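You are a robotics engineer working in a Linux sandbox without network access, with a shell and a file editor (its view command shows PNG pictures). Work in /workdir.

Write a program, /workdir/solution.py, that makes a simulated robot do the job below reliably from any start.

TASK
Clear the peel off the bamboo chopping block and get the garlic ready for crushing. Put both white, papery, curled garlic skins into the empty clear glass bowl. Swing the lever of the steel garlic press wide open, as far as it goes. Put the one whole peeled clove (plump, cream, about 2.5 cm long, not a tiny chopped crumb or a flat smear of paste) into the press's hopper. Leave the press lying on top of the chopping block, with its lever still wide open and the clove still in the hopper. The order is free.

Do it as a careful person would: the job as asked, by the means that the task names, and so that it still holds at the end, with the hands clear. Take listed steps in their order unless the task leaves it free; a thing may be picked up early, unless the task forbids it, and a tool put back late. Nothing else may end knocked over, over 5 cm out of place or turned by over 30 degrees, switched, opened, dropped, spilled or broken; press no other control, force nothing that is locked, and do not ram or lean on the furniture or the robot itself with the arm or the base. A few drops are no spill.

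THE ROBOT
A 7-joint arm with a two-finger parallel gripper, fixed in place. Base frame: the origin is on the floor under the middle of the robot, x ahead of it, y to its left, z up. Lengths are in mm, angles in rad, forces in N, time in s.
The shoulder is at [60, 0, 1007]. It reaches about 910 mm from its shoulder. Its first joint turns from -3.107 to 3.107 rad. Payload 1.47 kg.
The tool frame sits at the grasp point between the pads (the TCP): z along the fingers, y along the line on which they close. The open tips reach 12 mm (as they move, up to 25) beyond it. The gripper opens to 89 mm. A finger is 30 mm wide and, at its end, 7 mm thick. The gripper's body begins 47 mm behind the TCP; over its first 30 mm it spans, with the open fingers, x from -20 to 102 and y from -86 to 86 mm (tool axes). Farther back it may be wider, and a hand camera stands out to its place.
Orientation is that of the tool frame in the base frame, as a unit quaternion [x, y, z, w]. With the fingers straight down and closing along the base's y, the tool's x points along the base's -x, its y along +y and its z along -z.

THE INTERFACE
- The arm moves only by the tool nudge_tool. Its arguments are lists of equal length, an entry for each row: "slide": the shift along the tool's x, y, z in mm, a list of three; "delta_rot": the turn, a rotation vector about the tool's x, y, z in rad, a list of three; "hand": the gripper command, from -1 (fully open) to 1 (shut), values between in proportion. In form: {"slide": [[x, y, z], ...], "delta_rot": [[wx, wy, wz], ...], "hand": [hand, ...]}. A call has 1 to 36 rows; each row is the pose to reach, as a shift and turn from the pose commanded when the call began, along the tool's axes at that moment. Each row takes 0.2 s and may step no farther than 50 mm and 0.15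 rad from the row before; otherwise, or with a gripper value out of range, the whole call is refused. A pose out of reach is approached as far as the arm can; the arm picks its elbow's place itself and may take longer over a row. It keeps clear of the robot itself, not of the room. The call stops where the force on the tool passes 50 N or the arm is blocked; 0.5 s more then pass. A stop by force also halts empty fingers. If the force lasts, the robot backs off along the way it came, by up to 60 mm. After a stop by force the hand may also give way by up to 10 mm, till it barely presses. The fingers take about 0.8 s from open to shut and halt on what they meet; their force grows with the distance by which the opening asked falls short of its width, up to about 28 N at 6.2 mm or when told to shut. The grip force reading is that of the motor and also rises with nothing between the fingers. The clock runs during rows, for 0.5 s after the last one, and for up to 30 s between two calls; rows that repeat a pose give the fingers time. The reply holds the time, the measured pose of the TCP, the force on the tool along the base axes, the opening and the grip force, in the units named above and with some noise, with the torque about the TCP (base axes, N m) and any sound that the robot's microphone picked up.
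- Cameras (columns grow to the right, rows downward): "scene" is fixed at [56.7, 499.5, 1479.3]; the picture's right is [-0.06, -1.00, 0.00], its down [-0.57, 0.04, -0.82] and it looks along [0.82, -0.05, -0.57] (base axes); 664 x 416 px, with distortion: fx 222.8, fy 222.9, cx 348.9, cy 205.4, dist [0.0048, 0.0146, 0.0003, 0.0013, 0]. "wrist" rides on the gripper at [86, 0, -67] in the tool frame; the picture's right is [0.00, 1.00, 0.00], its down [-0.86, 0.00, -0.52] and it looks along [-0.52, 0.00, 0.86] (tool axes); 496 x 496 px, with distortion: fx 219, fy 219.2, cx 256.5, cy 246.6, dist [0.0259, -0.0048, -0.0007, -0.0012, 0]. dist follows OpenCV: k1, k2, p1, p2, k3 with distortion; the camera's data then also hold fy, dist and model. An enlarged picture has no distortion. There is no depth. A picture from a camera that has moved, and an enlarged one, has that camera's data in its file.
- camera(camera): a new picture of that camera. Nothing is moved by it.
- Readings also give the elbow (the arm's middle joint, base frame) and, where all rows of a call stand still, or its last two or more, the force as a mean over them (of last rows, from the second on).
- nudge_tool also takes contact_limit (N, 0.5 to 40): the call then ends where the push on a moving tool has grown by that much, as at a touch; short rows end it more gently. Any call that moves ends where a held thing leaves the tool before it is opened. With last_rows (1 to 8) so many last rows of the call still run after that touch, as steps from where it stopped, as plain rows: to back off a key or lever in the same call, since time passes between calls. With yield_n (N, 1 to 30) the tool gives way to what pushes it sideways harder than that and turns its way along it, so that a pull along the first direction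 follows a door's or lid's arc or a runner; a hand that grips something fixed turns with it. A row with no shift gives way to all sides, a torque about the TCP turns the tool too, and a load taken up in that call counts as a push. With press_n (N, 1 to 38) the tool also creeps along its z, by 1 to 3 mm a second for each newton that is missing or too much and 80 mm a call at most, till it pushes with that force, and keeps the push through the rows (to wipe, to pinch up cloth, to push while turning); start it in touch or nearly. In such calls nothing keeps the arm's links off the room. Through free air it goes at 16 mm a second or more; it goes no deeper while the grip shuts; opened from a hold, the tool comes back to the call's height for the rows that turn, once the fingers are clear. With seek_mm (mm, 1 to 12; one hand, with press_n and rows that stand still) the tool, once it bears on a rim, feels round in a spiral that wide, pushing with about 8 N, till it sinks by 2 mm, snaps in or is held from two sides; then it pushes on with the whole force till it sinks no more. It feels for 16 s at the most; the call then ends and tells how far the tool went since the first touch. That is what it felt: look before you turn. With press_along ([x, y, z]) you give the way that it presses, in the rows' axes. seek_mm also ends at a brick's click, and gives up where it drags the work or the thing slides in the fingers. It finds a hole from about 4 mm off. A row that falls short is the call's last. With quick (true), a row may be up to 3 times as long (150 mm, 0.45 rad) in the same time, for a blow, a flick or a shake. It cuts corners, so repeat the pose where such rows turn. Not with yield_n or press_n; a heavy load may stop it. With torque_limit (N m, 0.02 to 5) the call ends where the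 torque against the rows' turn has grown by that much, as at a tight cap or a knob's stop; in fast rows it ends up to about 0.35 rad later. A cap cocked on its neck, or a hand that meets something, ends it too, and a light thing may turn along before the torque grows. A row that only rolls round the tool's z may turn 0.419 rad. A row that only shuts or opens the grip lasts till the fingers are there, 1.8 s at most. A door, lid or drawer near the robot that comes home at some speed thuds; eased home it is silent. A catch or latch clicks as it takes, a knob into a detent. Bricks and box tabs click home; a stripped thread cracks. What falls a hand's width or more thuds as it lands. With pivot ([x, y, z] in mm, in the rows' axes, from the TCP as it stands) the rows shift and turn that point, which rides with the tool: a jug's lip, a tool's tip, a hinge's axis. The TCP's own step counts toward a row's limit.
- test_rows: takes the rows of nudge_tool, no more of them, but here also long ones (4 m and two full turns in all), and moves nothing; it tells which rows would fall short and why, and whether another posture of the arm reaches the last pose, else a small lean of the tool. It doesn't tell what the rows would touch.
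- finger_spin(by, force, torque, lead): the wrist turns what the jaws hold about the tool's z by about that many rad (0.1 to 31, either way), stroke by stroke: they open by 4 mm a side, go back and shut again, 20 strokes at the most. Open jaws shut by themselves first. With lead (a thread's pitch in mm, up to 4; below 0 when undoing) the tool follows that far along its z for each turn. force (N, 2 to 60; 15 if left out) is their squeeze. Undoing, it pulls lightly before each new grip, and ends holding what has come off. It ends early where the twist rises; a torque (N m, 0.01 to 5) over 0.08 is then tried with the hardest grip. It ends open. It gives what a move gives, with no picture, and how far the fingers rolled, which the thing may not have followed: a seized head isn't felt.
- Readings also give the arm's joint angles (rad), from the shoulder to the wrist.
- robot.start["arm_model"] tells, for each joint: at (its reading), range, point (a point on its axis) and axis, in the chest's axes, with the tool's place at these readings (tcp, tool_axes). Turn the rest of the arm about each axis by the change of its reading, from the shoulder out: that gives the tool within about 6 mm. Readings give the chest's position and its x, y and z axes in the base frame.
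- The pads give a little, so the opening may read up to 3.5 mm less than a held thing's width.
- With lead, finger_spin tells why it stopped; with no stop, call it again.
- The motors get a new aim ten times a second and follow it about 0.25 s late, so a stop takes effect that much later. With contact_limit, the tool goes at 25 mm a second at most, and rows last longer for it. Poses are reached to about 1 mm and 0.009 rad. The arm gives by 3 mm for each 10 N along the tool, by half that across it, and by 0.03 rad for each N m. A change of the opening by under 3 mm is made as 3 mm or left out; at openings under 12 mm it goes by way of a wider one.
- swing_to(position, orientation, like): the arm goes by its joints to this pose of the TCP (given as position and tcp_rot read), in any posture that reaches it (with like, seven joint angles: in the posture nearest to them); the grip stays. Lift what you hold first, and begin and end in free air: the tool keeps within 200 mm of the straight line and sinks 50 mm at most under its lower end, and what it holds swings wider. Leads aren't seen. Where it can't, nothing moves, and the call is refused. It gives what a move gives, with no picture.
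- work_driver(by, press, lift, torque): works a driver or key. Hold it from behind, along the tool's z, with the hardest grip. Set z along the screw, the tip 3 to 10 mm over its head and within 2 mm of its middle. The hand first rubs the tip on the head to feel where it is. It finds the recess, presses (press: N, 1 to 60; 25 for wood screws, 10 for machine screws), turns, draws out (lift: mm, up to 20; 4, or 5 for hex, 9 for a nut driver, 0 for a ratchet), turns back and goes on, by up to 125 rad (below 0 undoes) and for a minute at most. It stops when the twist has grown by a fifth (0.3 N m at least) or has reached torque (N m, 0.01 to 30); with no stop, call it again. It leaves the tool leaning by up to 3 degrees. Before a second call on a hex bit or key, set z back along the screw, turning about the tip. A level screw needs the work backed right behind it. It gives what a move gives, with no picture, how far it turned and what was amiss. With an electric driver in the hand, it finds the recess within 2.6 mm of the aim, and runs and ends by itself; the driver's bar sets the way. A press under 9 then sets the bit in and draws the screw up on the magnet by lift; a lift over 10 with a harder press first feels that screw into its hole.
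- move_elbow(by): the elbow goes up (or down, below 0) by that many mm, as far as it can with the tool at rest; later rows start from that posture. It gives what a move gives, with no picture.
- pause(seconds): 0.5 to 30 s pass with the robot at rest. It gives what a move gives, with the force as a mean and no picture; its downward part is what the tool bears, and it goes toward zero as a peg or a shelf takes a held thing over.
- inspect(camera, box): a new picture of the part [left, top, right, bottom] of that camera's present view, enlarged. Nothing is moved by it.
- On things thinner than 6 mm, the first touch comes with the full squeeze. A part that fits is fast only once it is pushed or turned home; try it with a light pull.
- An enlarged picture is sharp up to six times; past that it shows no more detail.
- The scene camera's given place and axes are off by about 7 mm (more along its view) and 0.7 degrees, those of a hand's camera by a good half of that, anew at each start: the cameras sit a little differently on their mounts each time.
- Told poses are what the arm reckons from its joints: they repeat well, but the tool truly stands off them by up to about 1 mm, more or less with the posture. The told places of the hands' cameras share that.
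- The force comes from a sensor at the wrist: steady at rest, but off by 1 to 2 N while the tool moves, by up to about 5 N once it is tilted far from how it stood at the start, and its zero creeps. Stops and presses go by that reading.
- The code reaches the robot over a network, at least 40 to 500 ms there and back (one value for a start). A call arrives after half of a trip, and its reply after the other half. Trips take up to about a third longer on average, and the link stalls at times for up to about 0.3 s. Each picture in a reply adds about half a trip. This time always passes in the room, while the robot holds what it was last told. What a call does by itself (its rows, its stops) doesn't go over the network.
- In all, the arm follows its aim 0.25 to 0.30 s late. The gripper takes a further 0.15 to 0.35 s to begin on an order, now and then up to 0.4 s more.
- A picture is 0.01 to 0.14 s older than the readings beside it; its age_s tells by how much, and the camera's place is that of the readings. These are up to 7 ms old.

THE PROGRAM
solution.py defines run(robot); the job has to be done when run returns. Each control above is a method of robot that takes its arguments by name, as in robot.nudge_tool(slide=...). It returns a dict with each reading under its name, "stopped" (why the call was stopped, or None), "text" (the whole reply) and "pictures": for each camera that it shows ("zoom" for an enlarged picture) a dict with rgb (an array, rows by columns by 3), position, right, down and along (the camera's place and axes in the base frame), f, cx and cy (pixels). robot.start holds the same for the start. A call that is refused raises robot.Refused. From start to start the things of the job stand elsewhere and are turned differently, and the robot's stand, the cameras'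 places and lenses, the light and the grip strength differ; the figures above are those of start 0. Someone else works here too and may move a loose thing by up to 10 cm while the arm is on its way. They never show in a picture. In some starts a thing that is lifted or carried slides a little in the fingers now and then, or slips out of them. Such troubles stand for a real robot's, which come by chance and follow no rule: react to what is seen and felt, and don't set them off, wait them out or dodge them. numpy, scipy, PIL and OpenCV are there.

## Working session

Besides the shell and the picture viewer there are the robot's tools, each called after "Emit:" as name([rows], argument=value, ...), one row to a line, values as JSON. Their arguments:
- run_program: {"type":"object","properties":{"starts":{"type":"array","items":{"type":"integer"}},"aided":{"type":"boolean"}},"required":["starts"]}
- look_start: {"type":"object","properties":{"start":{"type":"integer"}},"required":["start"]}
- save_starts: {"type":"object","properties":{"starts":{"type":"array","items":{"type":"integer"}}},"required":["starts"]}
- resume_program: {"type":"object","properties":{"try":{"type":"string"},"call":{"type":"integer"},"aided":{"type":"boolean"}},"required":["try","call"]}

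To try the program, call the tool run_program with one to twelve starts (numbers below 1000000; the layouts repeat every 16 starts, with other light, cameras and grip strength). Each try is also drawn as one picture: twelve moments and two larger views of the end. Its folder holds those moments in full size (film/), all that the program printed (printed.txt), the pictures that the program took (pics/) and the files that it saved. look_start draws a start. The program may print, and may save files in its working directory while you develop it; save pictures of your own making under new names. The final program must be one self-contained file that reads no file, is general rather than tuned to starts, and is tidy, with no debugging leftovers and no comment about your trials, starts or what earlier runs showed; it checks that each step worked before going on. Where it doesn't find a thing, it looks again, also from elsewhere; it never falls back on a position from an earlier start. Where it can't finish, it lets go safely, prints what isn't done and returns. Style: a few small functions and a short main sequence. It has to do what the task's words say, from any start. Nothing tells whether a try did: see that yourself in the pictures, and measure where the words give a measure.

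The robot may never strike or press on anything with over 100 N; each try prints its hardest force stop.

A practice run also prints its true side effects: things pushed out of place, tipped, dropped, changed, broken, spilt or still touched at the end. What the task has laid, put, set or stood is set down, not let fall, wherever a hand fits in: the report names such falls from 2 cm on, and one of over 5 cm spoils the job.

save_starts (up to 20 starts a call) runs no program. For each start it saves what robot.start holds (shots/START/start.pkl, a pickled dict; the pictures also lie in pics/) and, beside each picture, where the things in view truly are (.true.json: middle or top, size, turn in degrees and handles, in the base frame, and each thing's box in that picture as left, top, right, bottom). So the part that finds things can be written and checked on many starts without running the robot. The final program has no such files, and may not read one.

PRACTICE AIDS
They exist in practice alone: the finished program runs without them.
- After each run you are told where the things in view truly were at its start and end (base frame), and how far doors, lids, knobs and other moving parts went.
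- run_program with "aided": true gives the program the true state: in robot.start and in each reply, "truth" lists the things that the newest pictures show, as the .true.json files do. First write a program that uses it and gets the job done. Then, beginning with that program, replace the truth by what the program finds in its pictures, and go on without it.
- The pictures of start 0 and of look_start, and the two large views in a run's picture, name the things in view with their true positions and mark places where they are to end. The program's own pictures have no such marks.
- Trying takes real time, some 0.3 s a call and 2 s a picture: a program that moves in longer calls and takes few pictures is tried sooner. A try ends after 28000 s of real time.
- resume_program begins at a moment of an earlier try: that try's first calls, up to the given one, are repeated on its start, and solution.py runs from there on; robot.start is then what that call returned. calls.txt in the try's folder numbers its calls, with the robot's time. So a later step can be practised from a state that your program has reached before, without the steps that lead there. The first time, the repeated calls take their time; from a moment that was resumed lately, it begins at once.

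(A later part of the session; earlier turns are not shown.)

```bash
cd /workdir && sed -n 1,420p dev/main.py
```

```text
"""Puts the garlic skins into the glass bowl, lays the press open on the chopping block and loads the clove.

Lengths are in mm, angles in rad. A pose of the hand is [x, y, z of the finger tips, yaw, lean along x, lean along y].
A place of a thing is [x, y, z of what it stands on, heading]; the press's origin is under its hinge.
"""
from contextlib import suppress
from functools import partial
from itertools import chain, product
from types import SimpleNamespace

import cv2
import numpy as np
from scipy import ndimage
from scipy.optimize import least_squares
from scipy.spatial.transform import Rotation

UP = np.array([0.0, 0.0, 1.0])
FULL_OPEN, PINCH_OPEN, TIP_LENGTH, FINGER_THICKNESS = 89.0, 33.0, 25.0, 7.0
WRIST_BACK, WRIST_SIDE, ARM_REACH = 272.0, 76.0, 644.0
CAMERA_FROM_TIPS, CAMERA_TILT = np.array([86.0, 0.0, -92.0]), 0.54
SURVEY = [((370, -220, 320), np.pi, -CAMERA_TILT), ((370, 220, 320), np.pi, -CAMERA_TILT),
          ((440, 30, 270), np.pi / 2, 0.0), ((440, -30, 270), 3 * np.pi / 2, 0.0)]
SURVEY_SHIFTS = [(0, 0, 0), (60, -130, 30), (60, 130, 30)]
VIEWPOINTS = [(-60, 0, 0), (-70, 80, 0), (-70, -80, 0), (50, 0, 0)]
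WORK_MIDDLE, WORK_HALF = (550, 0), (330, 600)
TRIES = 16
UNREADABLE = (ValueError, cv2.error)  # what a picture with too little in it raises

BLOCK_HALF, BLOCK_HEIGHT = np.array([175.0, 225.0]), 43.0
BOWL_RADIUS, BOWL_HEIGHT, BOWL_FLOOR = 70.0, 65.0, 5.0
HINGE, HOPPER, PRESS_GRIP = np.array([0, 0, 35.5]), np.array([25.0, 0, 29]), np.array([31.0, 0, 6])
PRESS_LENGTH, LEVER_GRIP, ROLL_GRIP, LEVER_SLANT, WIDE_OPEN = 181.0, 125.0, 150.0, np.radians(67), np.radians(140)
# Length, width, and brightness, yellowness and olive tint against the wood, each with its spread.
LOOKS = {"skin": ((32, 17.5, 0.15, -0.22, -0.12), (5, 2.8, 0.21, 0.035, 0.025)),
         "clove": ((25.5, 18.5, 0.18, -0.05, 0.03), (3.5, 2.2, 0.21, 0.02, 0.018))}
# How far along it the fingers may stand, in shares of their opening; ahead of the clove they would meet the lever.
GRIP_OFFSETS = {"skin": (0, -0.12, 0.12, -0.24, 0.24), "clove": (0, -0.12, -0.24)}


class Setback(Exception):
    """A step did not work out; the hand lets go, and the step begins again with a new look."""


class Missing(Setback):
    """A thing was looked for from all sides in vain; the step is given up."""


def expect(condition, complaint):
    if not condition:
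        raise Setback(complaint)


# ---------------------------------------------------------------- geometry

def heading(angle):
    return np.stack([np.cos(angle), np.sin(angle), np.zeros_like(angle)], -1)


def wrap(angle, period=2 * np.pi):
    return (angle + period / 2) % period - period / 2


def apart(a, b):
    """Distance seen from above."""
    return np.linalg.norm(a[..., :2] - b[..., :2], axis=-1)


def off_line(point, start, end):
    """Distance from a line segment, seen from above."""
    start, way = start[..., :2], end[..., :2] - start[..., :2]
    share = np.clip(np.sum((point[..., :2] - start) * way, -1) / (np.sum(way ** 2, -1) + 1e-9), 0, 1)
    return apart(start + share[..., None] * way, point)


def placed(points, place):
    """Points of a thing in the base frame, for one place or for many."""
    points, place = np.asarray(points, float), np.asarray(place, float)
    place = place.reshape(place.shape[:-1] + (1,) * (points.ndim - 1) + (4,))
    flat = (points[..., 0] + 1j * points[..., 1]) * np.exp(1j * place[..., 3])
    return np.stack([flat.real, flat.imag, points[..., 2] + 0 * flat.real], -1) + place[..., :3]


def relative(points, place):
    """Points of the base frame in the axes of a thing."""
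    return placed(points - place[:3], [0, 0, 0, -place[3]])


def grid(middle, half, step):
    x, y = np.meshgrid(*(np.arange(-h, h + step / 2, step) for h in np.broadcast_to(half, 2)))
    return np.stack([x, y, 0 * x], -1) + middle[:3]


def pose_at(tips, yaw, pitch=0.0):
    return np.r_[tips, yaw, pitch * heading(yaw)[:2]]


def raised(pose, by):
    return pose + np.r_[by * UP, 0, 0, 0]


def tool_axes(pose):
    return (Rotation.from_rotvec([pose[5], -pose[4], 0]) * Rotation.from_euler("ZY", [pose[3], np.pi])).as_matrix()


def backed(pose, by):
    return pose - np.r_[by * tool_axes(pose)[:, 2], 0, 0, 0]


# ---------------------------------------------------------------- the hand's camera

class View:
    """A picture of the hand's camera; mount is the error of the camera's told place and axes."""

    def __init__(self, picture, tcp, axes, opening, mount):
        self.rgb, self.tcp, self.axes, self.opening = picture["rgb"], tcp, axes, opening
        self.lens = np.array([[picture["f"], 0, picture["cx"]], [0, picture.get("fy", picture["f"]), picture["cy"]],
                              [0, 0, 1]])
        self.dist = np.array(picture.get("dist", np.zeros(5)), float)
        self.told = picture["position"], np.stack([picture[k] for k in ("right", "down", "along")], 1)
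        r, g, b = np.log(cv2.GaussianBlur(self.rgb.astype(np.float32), (0, 0), 0.7) + 4).transpose(2, 0, 1)
        self.tones = np.dstack([(r + g + b) / 3, (r + g) / 2 - b, r - g])
        self.edges = edge_field(self.tones, 1.5)
        self.remount(mount)
        self.hide_hand()

    def remount(self, mount):
        position, frame = self.told
        self.position = position + frame @ mount[:3]
        self.frame = frame @ Rotation.from_rotvec(mount[3:]).as_matrix()

    def project(self, points):
        local = (points - self.position) @ self.frame
        x, y = np.moveaxis(np.clip(local[..., :2] / np.maximum(local[..., 2:], 1.0), -2.5, 2.5), -1, 0)
        k1, k2, p1, p2, _ = self.dist
        r2 = x * x + y * y
        radial = 1 + k1 * r2 + k2 * r2 * r2
        bent = np.stack([x * radial + 2 * p1 * x * y + p2 * (r2 + 2 * x * x),
                         y * radial + 2 * p2 * x * y + p1 * (r2 + 2 * y * y)], -1)
        return bent * np.diag(self.lens)[:2] + self.lens[:2, 2]

    def sights(self, pixels):
        """Unit rays through pixels, in the camera's axes."""
        flat = cv2.undistortPoints(np.reshape(pixels, (-1, 1, 2)).astype(float), self.lens, self.dist)[:, 0]
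        rays = np.c_[flat, np.ones(len(flat))]
        return rays / np.linalg.norm(rays, axis=1, keepdims=True)

    def sample(self, image, points):
        return cv2.remap(image, self.project(points).astype(np.float32), None, cv2.INTER_LINEAR)

    def hide(self, points):
        cv2.fillConvexPoly(self.free, cv2.convexHull(self.project(points).reshape(-1, 2).astype(np.int32)), 0)

    def hide_hand(self):
        self.free = np.ones(self.rgb.shape[:2], np.uint8)
        gap = self.opening / 2
        tip = np.sqrt(55 ** 2 - (gap - 9) ** 2) - 28
        boxes = [((-22, 24), (-95, 95), (-60, -42))]
        for side in (-1, 1):
            boxes += [((-18, 18), side * np.array([gap - 2, gap + 10]), (-30, tip)),
                      ((-18, 18), side * np.array([gap - 2, gap + 22]), (-45, tip - 18)),
                      ((-18, 20), side * np.array([gap - 12, gap + 44]), (-55, tip - 45))]
        for box in boxes:
            self.hide(np.stack(np.meshgrid(*box), -1) @ self.axes.T + self.tcp)


def matched_sights(views):
    sift = cv2.SIFT_create(1500, contrastThreshold=0.008)
    found = [sift.detectAndCompute(cv2.cvtColor(v.rgb, cv2.COLOR_RGB2GRAY), v.free) for v in views]
    pairs = []
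    for i, j in zip(*np.tril_indices(len(views), -1)):
        good = [a for a, b in cv2.BFMatcher().knnMatch(found[i][1], found[j][1], k=2) if a.distance < 0.8 * b.distance]
        if good:
            pairs.append((views[i], views[i].sights([found[i][0][m.queryIdx].pt for m in good]),
                          views[j], views[j].sights([found[j][0][m.trainIdx].pt for m in good])))
    return pairs


def cross_sights(pairs):
    """Where each pair of rays comes closest, and the angle by which they miss."""
    points, misses = [], []
    for first, a, second, b in pairs:
        a, b, base = a @ first.frame.T, b @ second.frame.T, second.position - first.position
        normal = np.cross(a, b)
        square = np.sum(normal ** 2, 1) + 1e-9
        far_a, far_b = (np.sum(np.cross(base, ray) * normal, 1) / square for ray in (b, a))
        points.append((first.position + far_a[:, None] * a + second.position + far_b[:, None] * b) / 2)
        misses.append(normal @ base / np.sqrt(square) / np.hypot(far_a, far_b))
    return np.concatenate(points), np.concatenate(misses)


def calibrate(views):
    """The mount that makes the views agree, and the heights of the points that they share."""
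    pairs, scale, error = matched_sights(views), np.repeat([3, 0.006], 3), np.zeros(6)

    def misses(guess, keep):
        for view in views:
            view.remount(guess * scale)
        return np.r_[cross_sights(pairs)[1][keep] / 0.0015, guess]

    for gate in (0.03, 0.008, 0.004):
        points, miss = cross_sights(pairs)
        keep = (np.abs(miss) < gate) & (np.abs(points[:, 2] - np.median(points[:, 2])) < 120)
        error = least_squares(misses, error, args=(keep,), loss="cauchy", f_scale=gate / 0.004).x
        misses(error, keep)
    return error * scale, cross_sights(pairs)[0][keep, 2]


def counter_height(heights):
    """The level with the most points on it and on a block's top above it."""
    levels = np.arange(heights.min(), heights.max(), 0.5)[:, None]
    votes = [np.exp(-((heights - levels - step) / 4) ** 2).sum(1) for step in (0, BLOCK_HEIGHT)]
    return levels[np.argmax(votes[0] * votes[1]), 0]


# ---------------------------------------------------------------- rigid things, found by their edges

def wire(*lines, step, weight=1.0):
    """Strokes along lines and their mirror images, each as two ends of x, y, z and a weight (below 0: no edge)."""
    strokes = []
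    for line in lines:
        for a, b in zip(line[:-1], line[1:]):
            stops = np.linspace([*a, weight], [*b, weight], max(2, round(np.linalg.norm(np.subtract(a, b)) / step) + 1))
            strokes += list(zip(stops[:-1], stops[1:]))
    return np.concatenate([strokes, np.multiply(strokes, [1, -1, 1, 1])])


def lever_wire(angle):
    """The sides of the lever's upper face, which is its back when shut and its belly when thrown over."""
    face = 41 if angle < np.pi / 2 else 29
    strokes = wire([(-4, 9.5, face), (PRESS_LENGTH, 9.5, face + 2)], step=6)
    strokes[..., :3] = (strokes[..., :3] - HINGE) @ Rotation.from_euler("y", angle).as_matrix() + HINGE
    return strokes


# A model is a list of parts, all of which have to show.
BLOCK = [wire(BLOCK_HALF[[0, 1, 1]] * [(1, 0, 0), (1, 1, 0), (-1, 1, 0), (-1, 0, 0)], step=12)]
BOWL = [wire((BOWL_RADIUS - 1) * heading(np.linspace(0, np.pi, 37)) + (BOWL_HEIGHT - 1) * UP, step=6)]
HOPPER_SIDES = wire([(7.5, 10, 29), (7.5, 15.5, 29), (42.5, 15.5, 29), (42.5, 10, 29)], [(-6, 15, 40), (6, 15, 40)],
                    step=2.5)
LEVER_BLANKS = [wire([(5, 2, 41), (175, 2, 43)], step=6, weight=-0.7),
                wire([(-40, 9.5, 41), (-14, 9.5, 41)], [(191, 9.5, 43), (217, 9.5, 43)], step=5, weight=-1)]
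SHUT_PRESS = [HOPPER_SIDES,
              np.concatenate([lever_wire(0), *LEVER_BLANKS]),
              wire([(-4, 0, 41), (-4, 9, 41)], [(PRESS_LENGTH, 0, 43), (PRESS_LENGTH, 9, 43)], step=2.5)]
OPEN_PRESS = [HOPPER_SIDES,
              wire([(7.5, 0, 29), (7.5, 10, 29)], [(42.5, 0, 29), (42.5, 10, 29)], step=1.5),
              wire([(46, 9.5, 28), (105, 9.5, 15), (180, 9.5, 8.5)], step=8)]
PRESS_PROFILE = [[[(7.5, 15.5, 29), (7.5, 15.5, 0), (44, 15.5, 0), (44, 15.5, 11)],
                  [(6, 15, 40), (-6, 15, 40), (-6, 15, 24)]],
                 [[(8, 9.5, 42), (PRESS_LENGTH, 9.5, 44), (PRESS_LENGTH, 9.5, 36), (50, 9.5, 33)]],
                 [[(47, 9.5, 24), (105, 9.5, 14), (180, 9.5, 7.5), (180, 9.5, 0), (105, 9.5, 4), (47, 9.5, 11)]]]


def shut_lie(side, pitch):
    """The model and the grip of a shut press that is rolled onto a side (-1, 0, 1) and pitched handle down."""
    turn = Rotation.from_euler("xy", [side * np.pi / 2, pitch + 0.04 * abs(side)]).as_matrix()
    profile = [np.split(wire(*lines, step=5), 2)[int(side < 0)] for lines in PRESS_PROFILE]
    rise = -np.min(np.concatenate(profile)[..., :3] * (1, -1, 1) @ turn[2]) * UP
    model = [np.dstack([part[..., :3] @ turn.T + rise, part[..., 3:]]) for part in (profile if side else SHUT_PRESS)]
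    grip = turn @ ((70, -8 * side, 25) if side else PRESS_GRIP) + rise
    return SimpleNamespace(model=model, grip=grip, side=side, pitch=pitch, shut=True)


UPRIGHT = [shut_lie(0, 0), SimpleNamespace(model=OPEN_PRESS, grip=PRESS_GRIP, side=0, pitch=0, shut=False)]
FALLEN = [shut_lie(side, pitch) for side in (0, -1, 1) for pitch in (0, 0.33, -0.28, -0.42) if side or pitch]


def edge_field(tones, blur):
    """How clearly an edge runs through each pixel, as a vector that points along twice its direction."""
    down, across = np.gradient(cv2.GaussianBlur(tones[..., :2], (0, 0), 0.6), axis=(0, 1))
    slope = across + 1j * down
    field = -np.sum(slope ** 2, 2) / (np.sum(np.abs(slope) ** 2, 2) + 0.05 ** 2)
    return cv2.GaussianBlur(np.dstack([field.real, field.imag]), (0, 0), blur)


def stroke_vectors(ends, strokes):
    """The edge field that strokes with these ends would have."""
    way = ends[..., 1, :] - ends[..., 0, :]
    return heading(2 * np.arctan2(way[..., 1], way[..., 0]))[..., :2] * strokes[:, 0, 3:]


def disc(radius):
    return cv2.getStructuringElement(cv2.MORPH_ELLIPSE, (2 * radius + 1,) * 2)


def sweep(views, model, middle, half, count=3, turns=np.arange(0, 2 * np.pi, 0.05), step=2.0):
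    """The likeliest rough places of a model on the level of middle."""
    strokes = np.concatenate(model)
    reach = int(np.hypot(*strokes[..., :2].T).max() / step) + 2
    points = grid(middle[:3] + np.median(strokes[..., 2]) * UP, np.add(half, reach * step), step)
    seen = [cv2.erode(v.sample(v.free, points), disc(3))[..., None] for v in views]
    field = sum(edge_field(v.sample(v.tones, points), 0.7) * s for v, s in zip(views, seen))
    field /= sum(seen) + np.float32(0.5)
    scores = []
    for ends in placed(strokes, np.outer(turns, [0, 0, 0, 1])):
        stencil = np.zeros((2 * reach + 1, 2 * reach + 1, 2), np.float32)
        x, y, _ = np.round(ends.mean(1).T / step).astype(int) + reach
        np.add.at(stencil, (y, x), stroke_vectors(ends, strokes))
        scores.append(cv2.matchTemplate(field, stencil, cv2.TM_CCORR))
    best, turn, places = np.max(scores, 0), np.argmax(scores, 0), []
    for _ in range(count):
        y, x = np.unravel_index(best.argmax(), best.shape)
        places.append(np.r_[points[y + reach, x + reach, :2], middle[2], turns[turn[y, x]]])
        cv2.circle(best, (int(x), int(y)), int(30 / step), 0, -1)
    return places


def agreement(views, model, places):
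    """How well the views show the model at each of the places, from 0 to 1."""
    parts = []
    for strokes in model:
        total, count = 0.3, 1.0
        for view in views:
            ends = view.project(placed(strokes, places))
            pixels = ends.mean(-2).astype(np.float32)
            seen, edges = (cv2.remap(image, pixels, None, cv2.INTER_LINEAR) for image in (view.free, view.edges))
            total = total + np.sum(seen * np.sum(edges * stroke_vectors(ends, strokes), -1), 1)
            count = count + np.sum(seen * (strokes[:, 0, 3] > 0), 1)
        parts.append(np.clip(total / count, 0.02, 1))
    return np.exp(np.mean(np.log(parts), 0))


def settle(views, model, place):
    """The place near the given one at which the model agrees best, and its agreement."""
    steps = np.linspace(-1, 1, 9)
    steps = np.stack(np.meshgrid(steps, steps, 0, 1.5 * steps / np.concatenate(model).max()), -1).reshape(-1, 4)
    for span in (6, 6, 3, 1):
        scores = agreement(views, model, place + span * steps)
        place = place + span * steps[scores.argmax()]
    return SimpleNamespace(place=place, score=scores.max(), model=model)


# ---------------------------------------------------------------- bits of garlic, found by their outlines

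def crispness(tones, seen):
    """How far the slopes of the colour stand out of the ground's grain."""
    tones = np.dstack([cv2.GaussianBlur(tones[..., k], (0, 0), blur) for k, blur in enumerate((0.8, 1.3, 1.3))])
    slopes = np.stack(np.gradient(tones - cv2.GaussianBlur(tones, (0, 0), 3), axis=(0, 1)), 2)
    plain = seen
    for _ in range(4):
        weights = np.linalg.inv(np.cov(slopes[plain][::7].reshape(-1, 3).T)).astype(np.float32)
        crisp = np.sqrt(np.sum(slopes @ weights * slopes, (2, 3)) / 6)
        plain = seen & (crisp < 2)
    return crisp * seen


def enclosed(edges):
    patches, _ = ndimage.label(cv2.morphologyEx(np.uint8(edges), cv2.MORPH_CLOSE, disc(3)) == 0)
    ground = (np.bincount(patches.ravel())[patches] > 4000) & (patches > 0)
    return cv2.dilate(cv2.erode(np.uint8(~ground), disc(11)), disc(8))


def outlines(mask):
    return cv2.findContours(np.uint8(mask), cv2.RETR_LIST, cv2.CHAIN_APPROX_NONE)[0]


def smooth_patches(edges):
    """Outlines of what lies between the edges, also where these have a gap; they part a bit from its neighbours."""
    cores, _ = ndimage.label(cv2.erode(np.uint8(~edges), disc(8)))
    areas = np.bincount(cores.ravel())
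    small = np.flatnonzero((areas > 30) & (areas < 1500))
    return [outlines(cv2.dilate(np.uint8(cores == k), disc(11)))[0] for k in small]


def describe(points, tones, sharpness):
    light, yellow, red = np.median(tones, 0)
    unlike = np.linalg.norm(tones[:, 1:] - (yellow, red), axis=1)
    points = points[unlike <= max(0.1, np.median(unlike))]
    spread, axes = np.linalg.eigh(np.cov(points[:, :2].T))
    size = 4 * np.sqrt(spread[::-1])
    looks = np.r_[size, light, yellow, yellow - red]
    misfits = {kind: np.sum(((looks - usual) / leeway) ** 2) for kind, (usual, leeway) in LOOKS.items()}
    kind, score = min(misfits, key=misfits.get), sharpness * np.sqrt(len(points) / 1400)
    likely = misfits[kind] < min(11, 5 * (score - 2.2))
    return SimpleNamespace(place=np.r_[points.mean(0), np.arctan2(axes[1, 1], axes[0, 1])], size=size, looks=looks,
                           score=score, misfit=misfits[kind], kind=kind if likely else "scrap")


def find_bits(view, middle, half, wood):
    """The small things that lie on the level of middle, the clearest first."""
    points = grid(middle, half, 0.5)
    seen = cv2.erode(view.sample(view.free, points + 7 * UP), disc(6)) > 0
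    if seen.mean() < 0.05:
        return []
    tones = view.sample(view.tones, points + 7 * UP)
    crisp = crispness(tones, seen)
    ridge = np.log(cv2.dilate(crisp, disc(2)) + 0.1)
    tones = cv2.GaussianBlur(tones, (0, 0), 1.5) - wood
    pale = cv2.morphologyEx(np.uint8(seen & (tones[..., 2] - tones[..., 1] > 0.07)), cv2.MORPH_OPEN, disc(5))
    whole, bits = ndimage.binary_erosion(seen), []

    def described(*lists):
        for outline in chain(*lists):
            rim = outline[:, 0, 1], outline[:, 0, 0]
            if 200 < cv2.contourArea(outline) < 9000 and whole[rim].all():
                blob = cv2.drawContours(np.zeros_like(pale), [outline], 0, 1, -1) > 0
                yield describe(points[blob], tones[blob], np.exp(ridge[rim].mean()))

    found = list(described(outlines(pale), *(outlines(enclosed(crisp > level)) for level in (1.9, 2.4, 3, 4, 5.5))))
    found += [b for b in described(*(smooth_patches(crisp > level) for level in (2.4, 3, 4))) if b.kind == "clove"]
    for bit in sorted(found, key=lambda b: (b.kind == "scrap", -b.score)):
        if bit.score > 2.2 and all(apart(bit.place, other.place) > 14 for other in bits):
            bits.append(bit)
    return bits


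def bit_outline(bit):
    return placed(heading(np.arange(0, 2 * np.pi, 0.2)) * np.r_[bit.size / 2, 0] + 7 * UP, bit.place)


# ---------------------------------------------------------------- the arm

class Arm:
    def __init__(self, robot):
        self.robot, self.state, self.jaws, self.mount = robot, robot.start, FULL_OPEN, np.zeros(6)
        self.shoulder = np.array(robot.start["chest position"]) + robot.start["arm_model"]["point"][0]
        self.safe_height = self.shoulder[2] + 140
        self.finder = View(robot.start["pictures"]["wrist"], self.tcp, self.axes, self.jaws, self.mount)

    @property
```

```bash
cd /workdir && sed -n 420,800p dev/main.py
```

```text
    @property
    def tcp(self):
        return np.array(self.state["position"], float)

    @property
    def axes(self):
        return Rotation.from_quat(self.state["tcp_rot"]).as_matrix()

    @property
    def pose(self):
        _, y, z = self.axes.T
        lean = z[:2] / np.sinc(np.arccos(np.clip(-z[2], -1, 1)) / np.pi)
        y = Rotation.from_rotvec([-lean[1], lean[0], 0]).apply(y)
        wound = self.easy_yaw(self.tcp) - self.state["joint angles"][6]
        return np.r_[self.tcp + TIP_LENGTH * z, wound + wrap(np.arctan2(-y[0], y[1]) - wound), lean]

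    @property
    def holding(self):
        return self.state["gripper_force"] > 2.5 and self.state["opening"] > 4

    def bearing(self, point):
        return np.arctan2(point[..., 1] - self.shoulder[1], point[..., 0] - self.shoulder[0])

    def easy_yaw(self, point, like=None, period=2 * np.pi):
        """The yaw in the middle of the wrist's range over a point, or the nearest to it that equals like."""
        middle = self.bearing(point) + np.pi
        return middle if like is None else middle + wrap(like - middle, period)

    def spare_reach(self, tips, along):
        wrist = tips - WRIST_BACK * along - self.shoulder
        axial = np.sum(wrist * along, -1)
        return ARM_REACH - np.hypot(axial, np.sqrt(np.sum(wrist ** 2, -1) - axial ** 2) - WRIST_SIDE)

    def in_reach(self, pose):
        """The pose, leant outward as far as it takes to reach it."""
        for lean in np.arange(0, 0.8, 0.02):
            leant = pose + np.r_[0, 0, 0, 0, lean * heading(self.bearing(pose))[:2]]
            if self.spare_reach(leant[:3], tool_axes(leant)[:, 2]) >= 0:
                break
        return leant

    def nudge(self, slides, turns, **limits):
        self.state = self.robot.nudge_tool(slide=np.array(slides).tolist(), delta_rot=np.array(turns).tolist(),
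                                           hand=[float(1 - 2 * self.jaws / FULL_OPEN)] * len(slides), **limits)

    def set_jaws(self, opening):
        self.jaws = opening
        self.nudge(np.zeros((3, 3)), np.zeros((3, 3)))

    def follow(self, poses, step=40.0, turn=0.13, **limits):
        """Moves through the poses; tells whether it came to their end."""
        path = [self.pose]
        for pose in map(self.in_reach, poses):
            way = pose - path[-1]
            count = np.ceil(max(np.linalg.norm(way[:3]) / step, (abs(way[3]) + np.hypot(*way[4:])) / turn, 1))
            path += list(np.linspace(path[-1], pose, int(count) + 1)[1:])
        for first in range(1, len(path), 36):
            rows, tcp, axes = path[first:first + 36], self.tcp, self.axes
            self.nudge([(row[:3] - TIP_LENGTH * tool_axes(row)[:, 2] - tcp) @ axes for row in rows],
                       [Rotation.from_matrix(axes.T @ tool_axes(row)).as_rotvec() for row in rows], **limits)
            miss = self.pose - rows[-1]
            if self.state["stopped"] or np.linalg.norm(miss[:3]) > 12 or np.linalg.norm(miss[3:]) > 0.08:
                return False
        return True

    def shift(self, by, **how):
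        return self.follow([self.pose + np.r_[by, 0, 0, 0]], **how)

    def swing(self, pose):
        """Goes by the joints, into a posture with the elbow up; where that is refused it stays."""
        axes = tool_axes(pose)
        like = [self.bearing(pose), 0.2, 0, 1.7, 0, 1.3, self.easy_yaw(pose) - pose[3]]
        with suppress(self.robot.Refused):
            self.state = self.robot.swing_to(position=(pose[:3] - TIP_LENGTH * axes[:, 2]).tolist(),
                                             orientation=Rotation.from_matrix(axes).as_quat().tolist(),
                                             like=np.clip(like, -3, 3).tolist())

    def rise(self):
        return self.pose[2] > self.safe_height - 10 or self.shift((self.safe_height - self.pose[2]) * UP)

    def travel(self, pose, jaws=None):
        """Goes to a pose by way of a height at which nothing is in the way, and sets the jaws up there."""
        expect(self.rise(), "the hand could not rise")
        above = self.in_reach(np.r_[pose[:2], max(pose[2], self.safe_height), pose[3:]])
        if not self.holding:
            self.swing(above)
            self.jaws = jaws or self.jaws
        expect(self.follow([above, pose]), "the hand did not get where it was going")

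    def carry(self, tips, yaw=None, step=20, turn=0.1, **limits):
        """Moves what is held; a small slide in the fingers only interrupts the move."""
        for _ in range(3):
            arrived = self.follow([pose_at(tips, self.pose[3] if yaw is None else yaw)], step, turn, **limits)
            expect(self.holding, "what was carried slipped out")
            if arrived:
                return
        raise Setback("the way is blocked")

    def lower(self, tips, slack, touch=2):
        """Feels its way down over the last slack mm; gives the height over tips at which it stopped."""
        yaw = self.pose[3]
        if self.follow([pose_at(tips + slack * UP, yaw)], step=10, contact_limit=touch + 1):
            self.follow([pose_at(tips - 5 * UP, yaw)], step=2, contact_limit=touch)
        return self.pose[2] - tips[2]

    def pinch(self, lift, force):
        """Rises by lift (below 0: bears down) and shuts the jaws bit by bit, no farther than the force takes."""
        self.shift(lift * UP)
        for opening in np.arange(self.jaws - 7, 6, -3.1):
            self.set_jaws(opening)
            expect(not self.state["stopped"], "the thing slid away between the fingers")
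            if self.state["gripper_force"] > force:
                self.set_jaws(opening)
                if self.state["gripper_force"] > force:
                    return
        raise Setback("nothing came between the fingers")

    def release(self):
        self.set_jaws(min(FULL_OPEN, self.state["opening"] + 15))

    def let_go(self):
        """Sets down whatever is held, and rises clear."""
        if self.holding:
            self.shift(-330 * UP, step=5, contact_limit=3)
        self.release()
        self.rise()

    def view(self, point=None, half=None):
        """A picture of the hand's camera, enlarged around a point if one is given."""
        if point is None:
            picture = self.robot.camera(camera="wrist")["pictures"]["wrist"]
        else:
            finder, size = self.finder, self.finder.rgb.shape[0]
            point = finder.tcp + finder.axes @ self.axes.T @ (point[:3] - self.tcp)
            depth = (point - finder.position) @ finder.frame[:, 2]
            half = np.clip(half * finder.lens[0, 0] / depth, size / 12, size / 2)
            middle = np.clip(finder.project(point), half, size - half)
            box = [int(edge) for edge in np.r_[middle - half, middle + half]]
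            picture = self.robot.inspect(camera="wrist", box=box)["pictures"]["zoom"]
        return View(picture, self.tcp, self.axes, self.state["opening"], self.mount)

    def put_camera(self, position, yaw, pitch, jaws=None):
        self.travel(pose_at(position - tool_axes(pose_at(position, yaw, pitch)) @ CAMERA_FROM_TIPS, yaw, pitch), jaws)

    def look_down(self, point, half, offset=VIEWPOINTS[0], facing=0.0):
        """Looks straight down from a little beside the point, which keeps the glare off it."""
        position = placed(offset, np.r_[point[:2], self.safe_height + 125, facing])
        position += max(0, 260 - apart(position, self.shoulder)) * heading(self.bearing(position))
        self.put_camera(position, facing + np.pi, -CAMERA_TILT)
        return self.view(point, half)

    def survey(self, shift):
        views = []
        for offset, yaw, pitch in SURVEY:
            self.put_camera(self.shoulder + offset + shift, yaw, pitch, FULL_OPEN)
            views.append(self.view())
        return views


# ---------------------------------------------------------------- what is where

class Kitchen:
    """The latest sightings, and the ways of looking again."""

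    def __init__(self, arm):
        self.arm, self.bits, self.mishaps, self.doubted, self.grips = arm, [], [], [], []
        self.bowl = self.press = self.lie = self.lever = None
        self.skins_in_bowl, self.loaded, self.bowl_shift = 0, False, np.zeros(2)
        self.find_block()
        for spot in self.quarters():
            self.look_for_bits(spot)
        self.find_bowl()

    def find_block(self):
        for shift in SURVEY_SHIFTS:
            self.views = self.arm.survey(shift)
            with suppress(*UNREADABLE):
                if self.see_block():
                    return
        raise Missing("the chopping block was not found")

    def see_block(self):
        self.arm.mount, heights = calibrate(self.views)
        for view in self.views:
            view.hide_hand()
        self.counter = counter_height(heights)
        top = np.r_[WORK_MIDDLE, self.counter + BLOCK_HEIGHT]
        guess, = sweep(self.views, BLOCK, top, WORK_HALF, 1, np.arange(-np.pi / 2, np.pi / 2, 0.035), 4.0)
        found = settle(self.views, BLOCK, guess)
        self.block, self.arm.safe_height = found.place, top[2] + 220
        face = placed(grid(np.zeros(3), BLOCK_HALF - (55, 25), 4), self.block)
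        tones = [view.sample(view.tones, face)[view.sample(view.free, face) > 0] for view in self.views]
        self.wood = np.median(np.concatenate(tones), 0)
        return found.score > 0.25

    def inside_block(self, points):
        return np.min(BLOCK_HALF - np.abs(relative(points, self.block)[..., :2]), -1)

    def on_ground(self, point):
        return np.r_[point[:2], self.block[2] if self.inside_block(point[:3]) > 0 else self.counter]

    def spots(self, model, middle, known):
        """Where to look for a thing: at the known spots, then wherever older and newer surveys suggest it."""
        yield from known
        for shift in [None] + SURVEY_SHIFTS:
            if shift is not None:
                self.views = self.arm.survey(shift)
            for level in (self.counter, self.block[2]):
                guesses = sweep(self.views, model, np.r_[WORK_MIDDLE, level], WORK_HALF)
                fits = sorted((settle(self.views, model, guess) for guess in guesses), key=lambda fit: -fit.score)
                yield from (placed(middle, fit.place) for fit in fits if self.on_ground(fit.place)[2] == level)

    def see_bowl(self, view, spot):
        """Tells whether the view shows a see-through bowl near the spot, and notes its place."""
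        guess, = sweep([view], BOWL, self.on_ground(spot), 120, 1, [0.0])
        found = settle([view], BOWL, guess)
        rings = (placed(BOWL[0][..., :3] * (size, size, 1), found.place) for size in (0.65, 1.25))
        within, around = (np.median(view.sample(view.tones, ring)[..., 0]) for ring in rings)
        seen = found.score > 0.55 and abs(within - around) < 0.4
        if seen:
            self.bowl = found.place * [1, 1, 1, 0]
        return seen

    def find_bowl(self):
        for spot in self.spots(BOWL, np.zeros(3), [] if self.bowl is None else [self.bowl[:3]]):
            if self.see_bowl(self.arm.look_down(spot + BOWL_HEIGHT * UP, 130), spot):
                return
        raise Missing("the bowl was not found")

    def track_bowl(self):
        """Finds the bowl again, if it can from where the hand is."""
        if not self.see_bowl(self.arm.view(), self.bowl):
            self.find_bowl()

    def count_skins_in_bowl(self):
        """Goes by the area that is paler than the floor around it; glints are too narrow to count."""
        self.find_bowl()
        floor = self.bowl[:3] + BOWL_FLOOR * UP
        view, points = self.arm.view(floor, 70), grid(floor + 7 * UP, 60, 0.5)
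        grey = cv2.cvtColor(view.sample(view.rgb, points), cv2.COLOR_RGB2GRAY)
        pale = np.uint8(grey > 1.12 * cv2.medianBlur(grey, 101))
        area = cv2.morphologyEx(pale, cv2.MORPH_OPEN, disc(8))[apart(points, floor) < 45].sum() / 4
        self.skins_in_bowl = int(area > 180) + int(area > 520)

    def fit_press(self, view, spot, lies):
        """The fits near a spot for those ways of lying that the ground there allows."""
        fits = []
        for lie, level in product(lies, (self.counter, self.block[2])):
            if lie.pitch and level > self.counter:
                continue
            for guess in sweep([view], lie.model, np.r_[spot[:2], level], 150):
                front, middle, end = (self.on_ground(placed([along, 0, 0], guess))[2] for along in (10, 80, 170))
                if (front - end) * lie.pitch > 0 if lie.pitch else max(front, end) <= middle == level:
                    fits.append(SimpleNamespace(lie=lie, **vars(settle([view], lie.model, guess))))
        return fits

    def find_press(self):
        middle = np.array([50.0, 0, 0])
        known = [] if self.press is None else [placed(middle, self.press)] + self.mishaps[:1]
        for spot in self.spots(SHUT_PRESS, middle, known):
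            for _ in range(2):
                view = self.arm.look_down(self.on_ground(spot) + 30 * UP, 180, (-90, 0, 0), self.arm.bearing(spot))
                fits = self.fit_press(view, spot, UPRIGHT)
                if not any(fit.score > (0.52 if fit.lie.shut else 0.62) for fit in fits):
                    fits += self.fit_press(view, spot, FALLEN)
                found = max(fits, key=lambda fit: fit.score + 0.06 * abs(fit.lie.side), default=None)
                if found is None or found.score < 0.25:
                    break
                if apart(placed(middle, found.place), spot) < 30 and found.score > 0.42:
                    return self.read_press(view, found)
                spot = placed(middle, found.place)
        raise Missing("the press was not found")

    def read_press(self, view, found):
        self.press, self.lie, self.lever, self.loaded = found.place, found.lie, 0.0, False
        if not self.lie.shut:
            angles = np.radians(np.arange(40, 151, 2))
            self.lever = max(angles, key=lambda angle: agreement([view], [lever_wire(angle)], found.place[None]))
            inside = placed(grid(HOPPER - 14 * UP, (13, 11), 0.5), self.press)
            close = self.arm.view(placed(HOPPER, self.press), 60)
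            self.loaded = np.mean(close.sample(close.tones, inside)[..., 1] - self.wood[1] > -0.16) > 0.15

    def found_anew(self, place):
        """Whether the last thing that a close look missed was then found at the same place again."""
        return any(apart(place, earlier) < 3 for earlier in self.doubted)

    def still_there(self, model, place, around, least=0.55):
        """Whether a thing, seen from just over one of its points, is in its place."""
        if self.found_anew(place):
            return True
        found = settle([self.arm.view(placed(around, place), 110)], model, place)
        there = found.score > least and apart(placed(around, found.place), placed(around, place)) < 6
        self.doubted = [] if there else [place]
        return there

    def expect_press(self, around):
        expect(self.still_there(self.lie.model, self.press, around, 0.35 if self.lie.shut else 0.55),
               "the press is no longer where it was")

    def solids(self):
        """Points on the bowl, the press's body and its lever, as separate convex shapes."""
        shapes = []
        if self.bowl is not None:
            rim = BOWL[0][:, 0, :3]
            shapes.append(placed(np.concatenate([rim, rim * [0.9, 0.9, 0.5], rim * [0.5, 0.5, 0]]), self.bowl))
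        if self.press is not None:
            body = np.concatenate(OPEN_PRESS)[:, 0, :3]
            shapes += [placed(np.concatenate([body, body * [1, 1, 0]]), self.press),
                       placed(lever_wire(self.lever)[:, 0, :3], self.press)]
        return shapes

    def bits_in(self, view, spot, half):
        """The bits around a spot, each on the level that its line of sight meets first."""
        bits = []
        for level in (self.counter, self.block[2]):
            for bit in find_bits(view, np.r_[spot[:2], level], half, self.wood):
                sight = bit.place[:3] - view.position
                bit.seen_at = bit.place[:3] + sight * (self.block[2] - level) / sight[2]
                bit.on_block = self.inside_block(bit.seen_at) > 0
                within = np.abs(bit.place[:2] - spot[:2]).max() < half - 20 and bit.size[0] < 70
                if within and bit.on_block == (level > self.counter) and apart(bit.place, self.arm.shoulder) > 220:
                    bits.append(bit)
        return [bit for bit in bits if not any(apart(bit.seen_at, other.seen_at) < 14 and other.kind == bit.kind
                                               and other.score > bit.score for other in bits)]

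    def note_bits(self, view, spot, half):
        """Replaces what is known of the bits around a spot by what the view shows; faint scraps are kept in mind."""
        for shape in self.solids():
            view.hide(shape)
        fresh = self.bits_in(view, spot, half)
        kept = [b for b in self.bits if b.kind == "scrap" or np.abs(b.place[:2] - spot[:2]).max() > half - 28]
        self.bits = fresh + [bit for bit in kept if all(apart(bit.place, other.place) > 14 for other in fresh)]

    def look_for_bits(self, spot, half=140, offset=VIEWPOINTS[0]):
        self.note_bits(self.arm.look_down(self.on_ground(spot), half, offset), spot, half)

    def quarters(self):
        return list(placed(np.r_[BLOCK_HALF / 2, 0] * [(-1, -1, 0), (1, -1, 0), (1, 1, 0), (-1, 1, 0)], self.block))

    def note_mishap(self):
        """Remembers where the hand is, if it is down where something may have been lost."""
        spot = self.arm.pose[:3]
        if spot[2] < self.block[2] + 100:
            self.mishaps = [spot] + [other for other in self.mishaps if apart(other, spot) > 60]

    def known(self, kind, on_block=True):
        """The bits of a kind, the likeliest first."""
        return sorted((b for b in self.bits if b.kind == kind and b.on_block == on_block), key=lambda b: b.misfit)

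    def search(self, kind):
        """Bits of a kind; with none known, it looks where things went wrong, all over the block and at scraps."""
        for offset in VIEWPOINTS:
            for spot in self.mishaps[:4] + self.quarters():
                if not self.known(kind):
                    self.look_for_bits(spot, offset=offset)
            for scrap in self.known("scrap")[:2]:
                if not self.known(kind):
                    self.look_for_bits(scrap.place, 70, offset)
            found = self.known(kind) or self.known(kind, on_block=False)
            if found:
                return found
        raise Missing(f"no {kind} was found")

    def same_bit(self, bit, within):
        near = [other for other in self.bits if other.kind == bit.kind and apart(other.place, bit.place) < within]
        return min(near, key=lambda other: apart(other.place, bit.place), default=None)

    def find_again(self, bit):
        for offset in VIEWPOINTS:
            self.look_for_bits(bit.place, 90, offset)
            if self.same_bit(bit, 70):
                return self.same_bit(bit, 70)
        raise Setback(f"the {bit.kind} is gone")

    def look_closer(self, bit):
        """The bit as it is seen from just over it."""
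        if self.found_anew(bit.place):
            return bit
        self.note_bits(self.arm.view(bit.place, 60), bit.place, 55)
        found = self.same_bit(bit, 6)
        self.doubted = [] if found else [bit.place]
```

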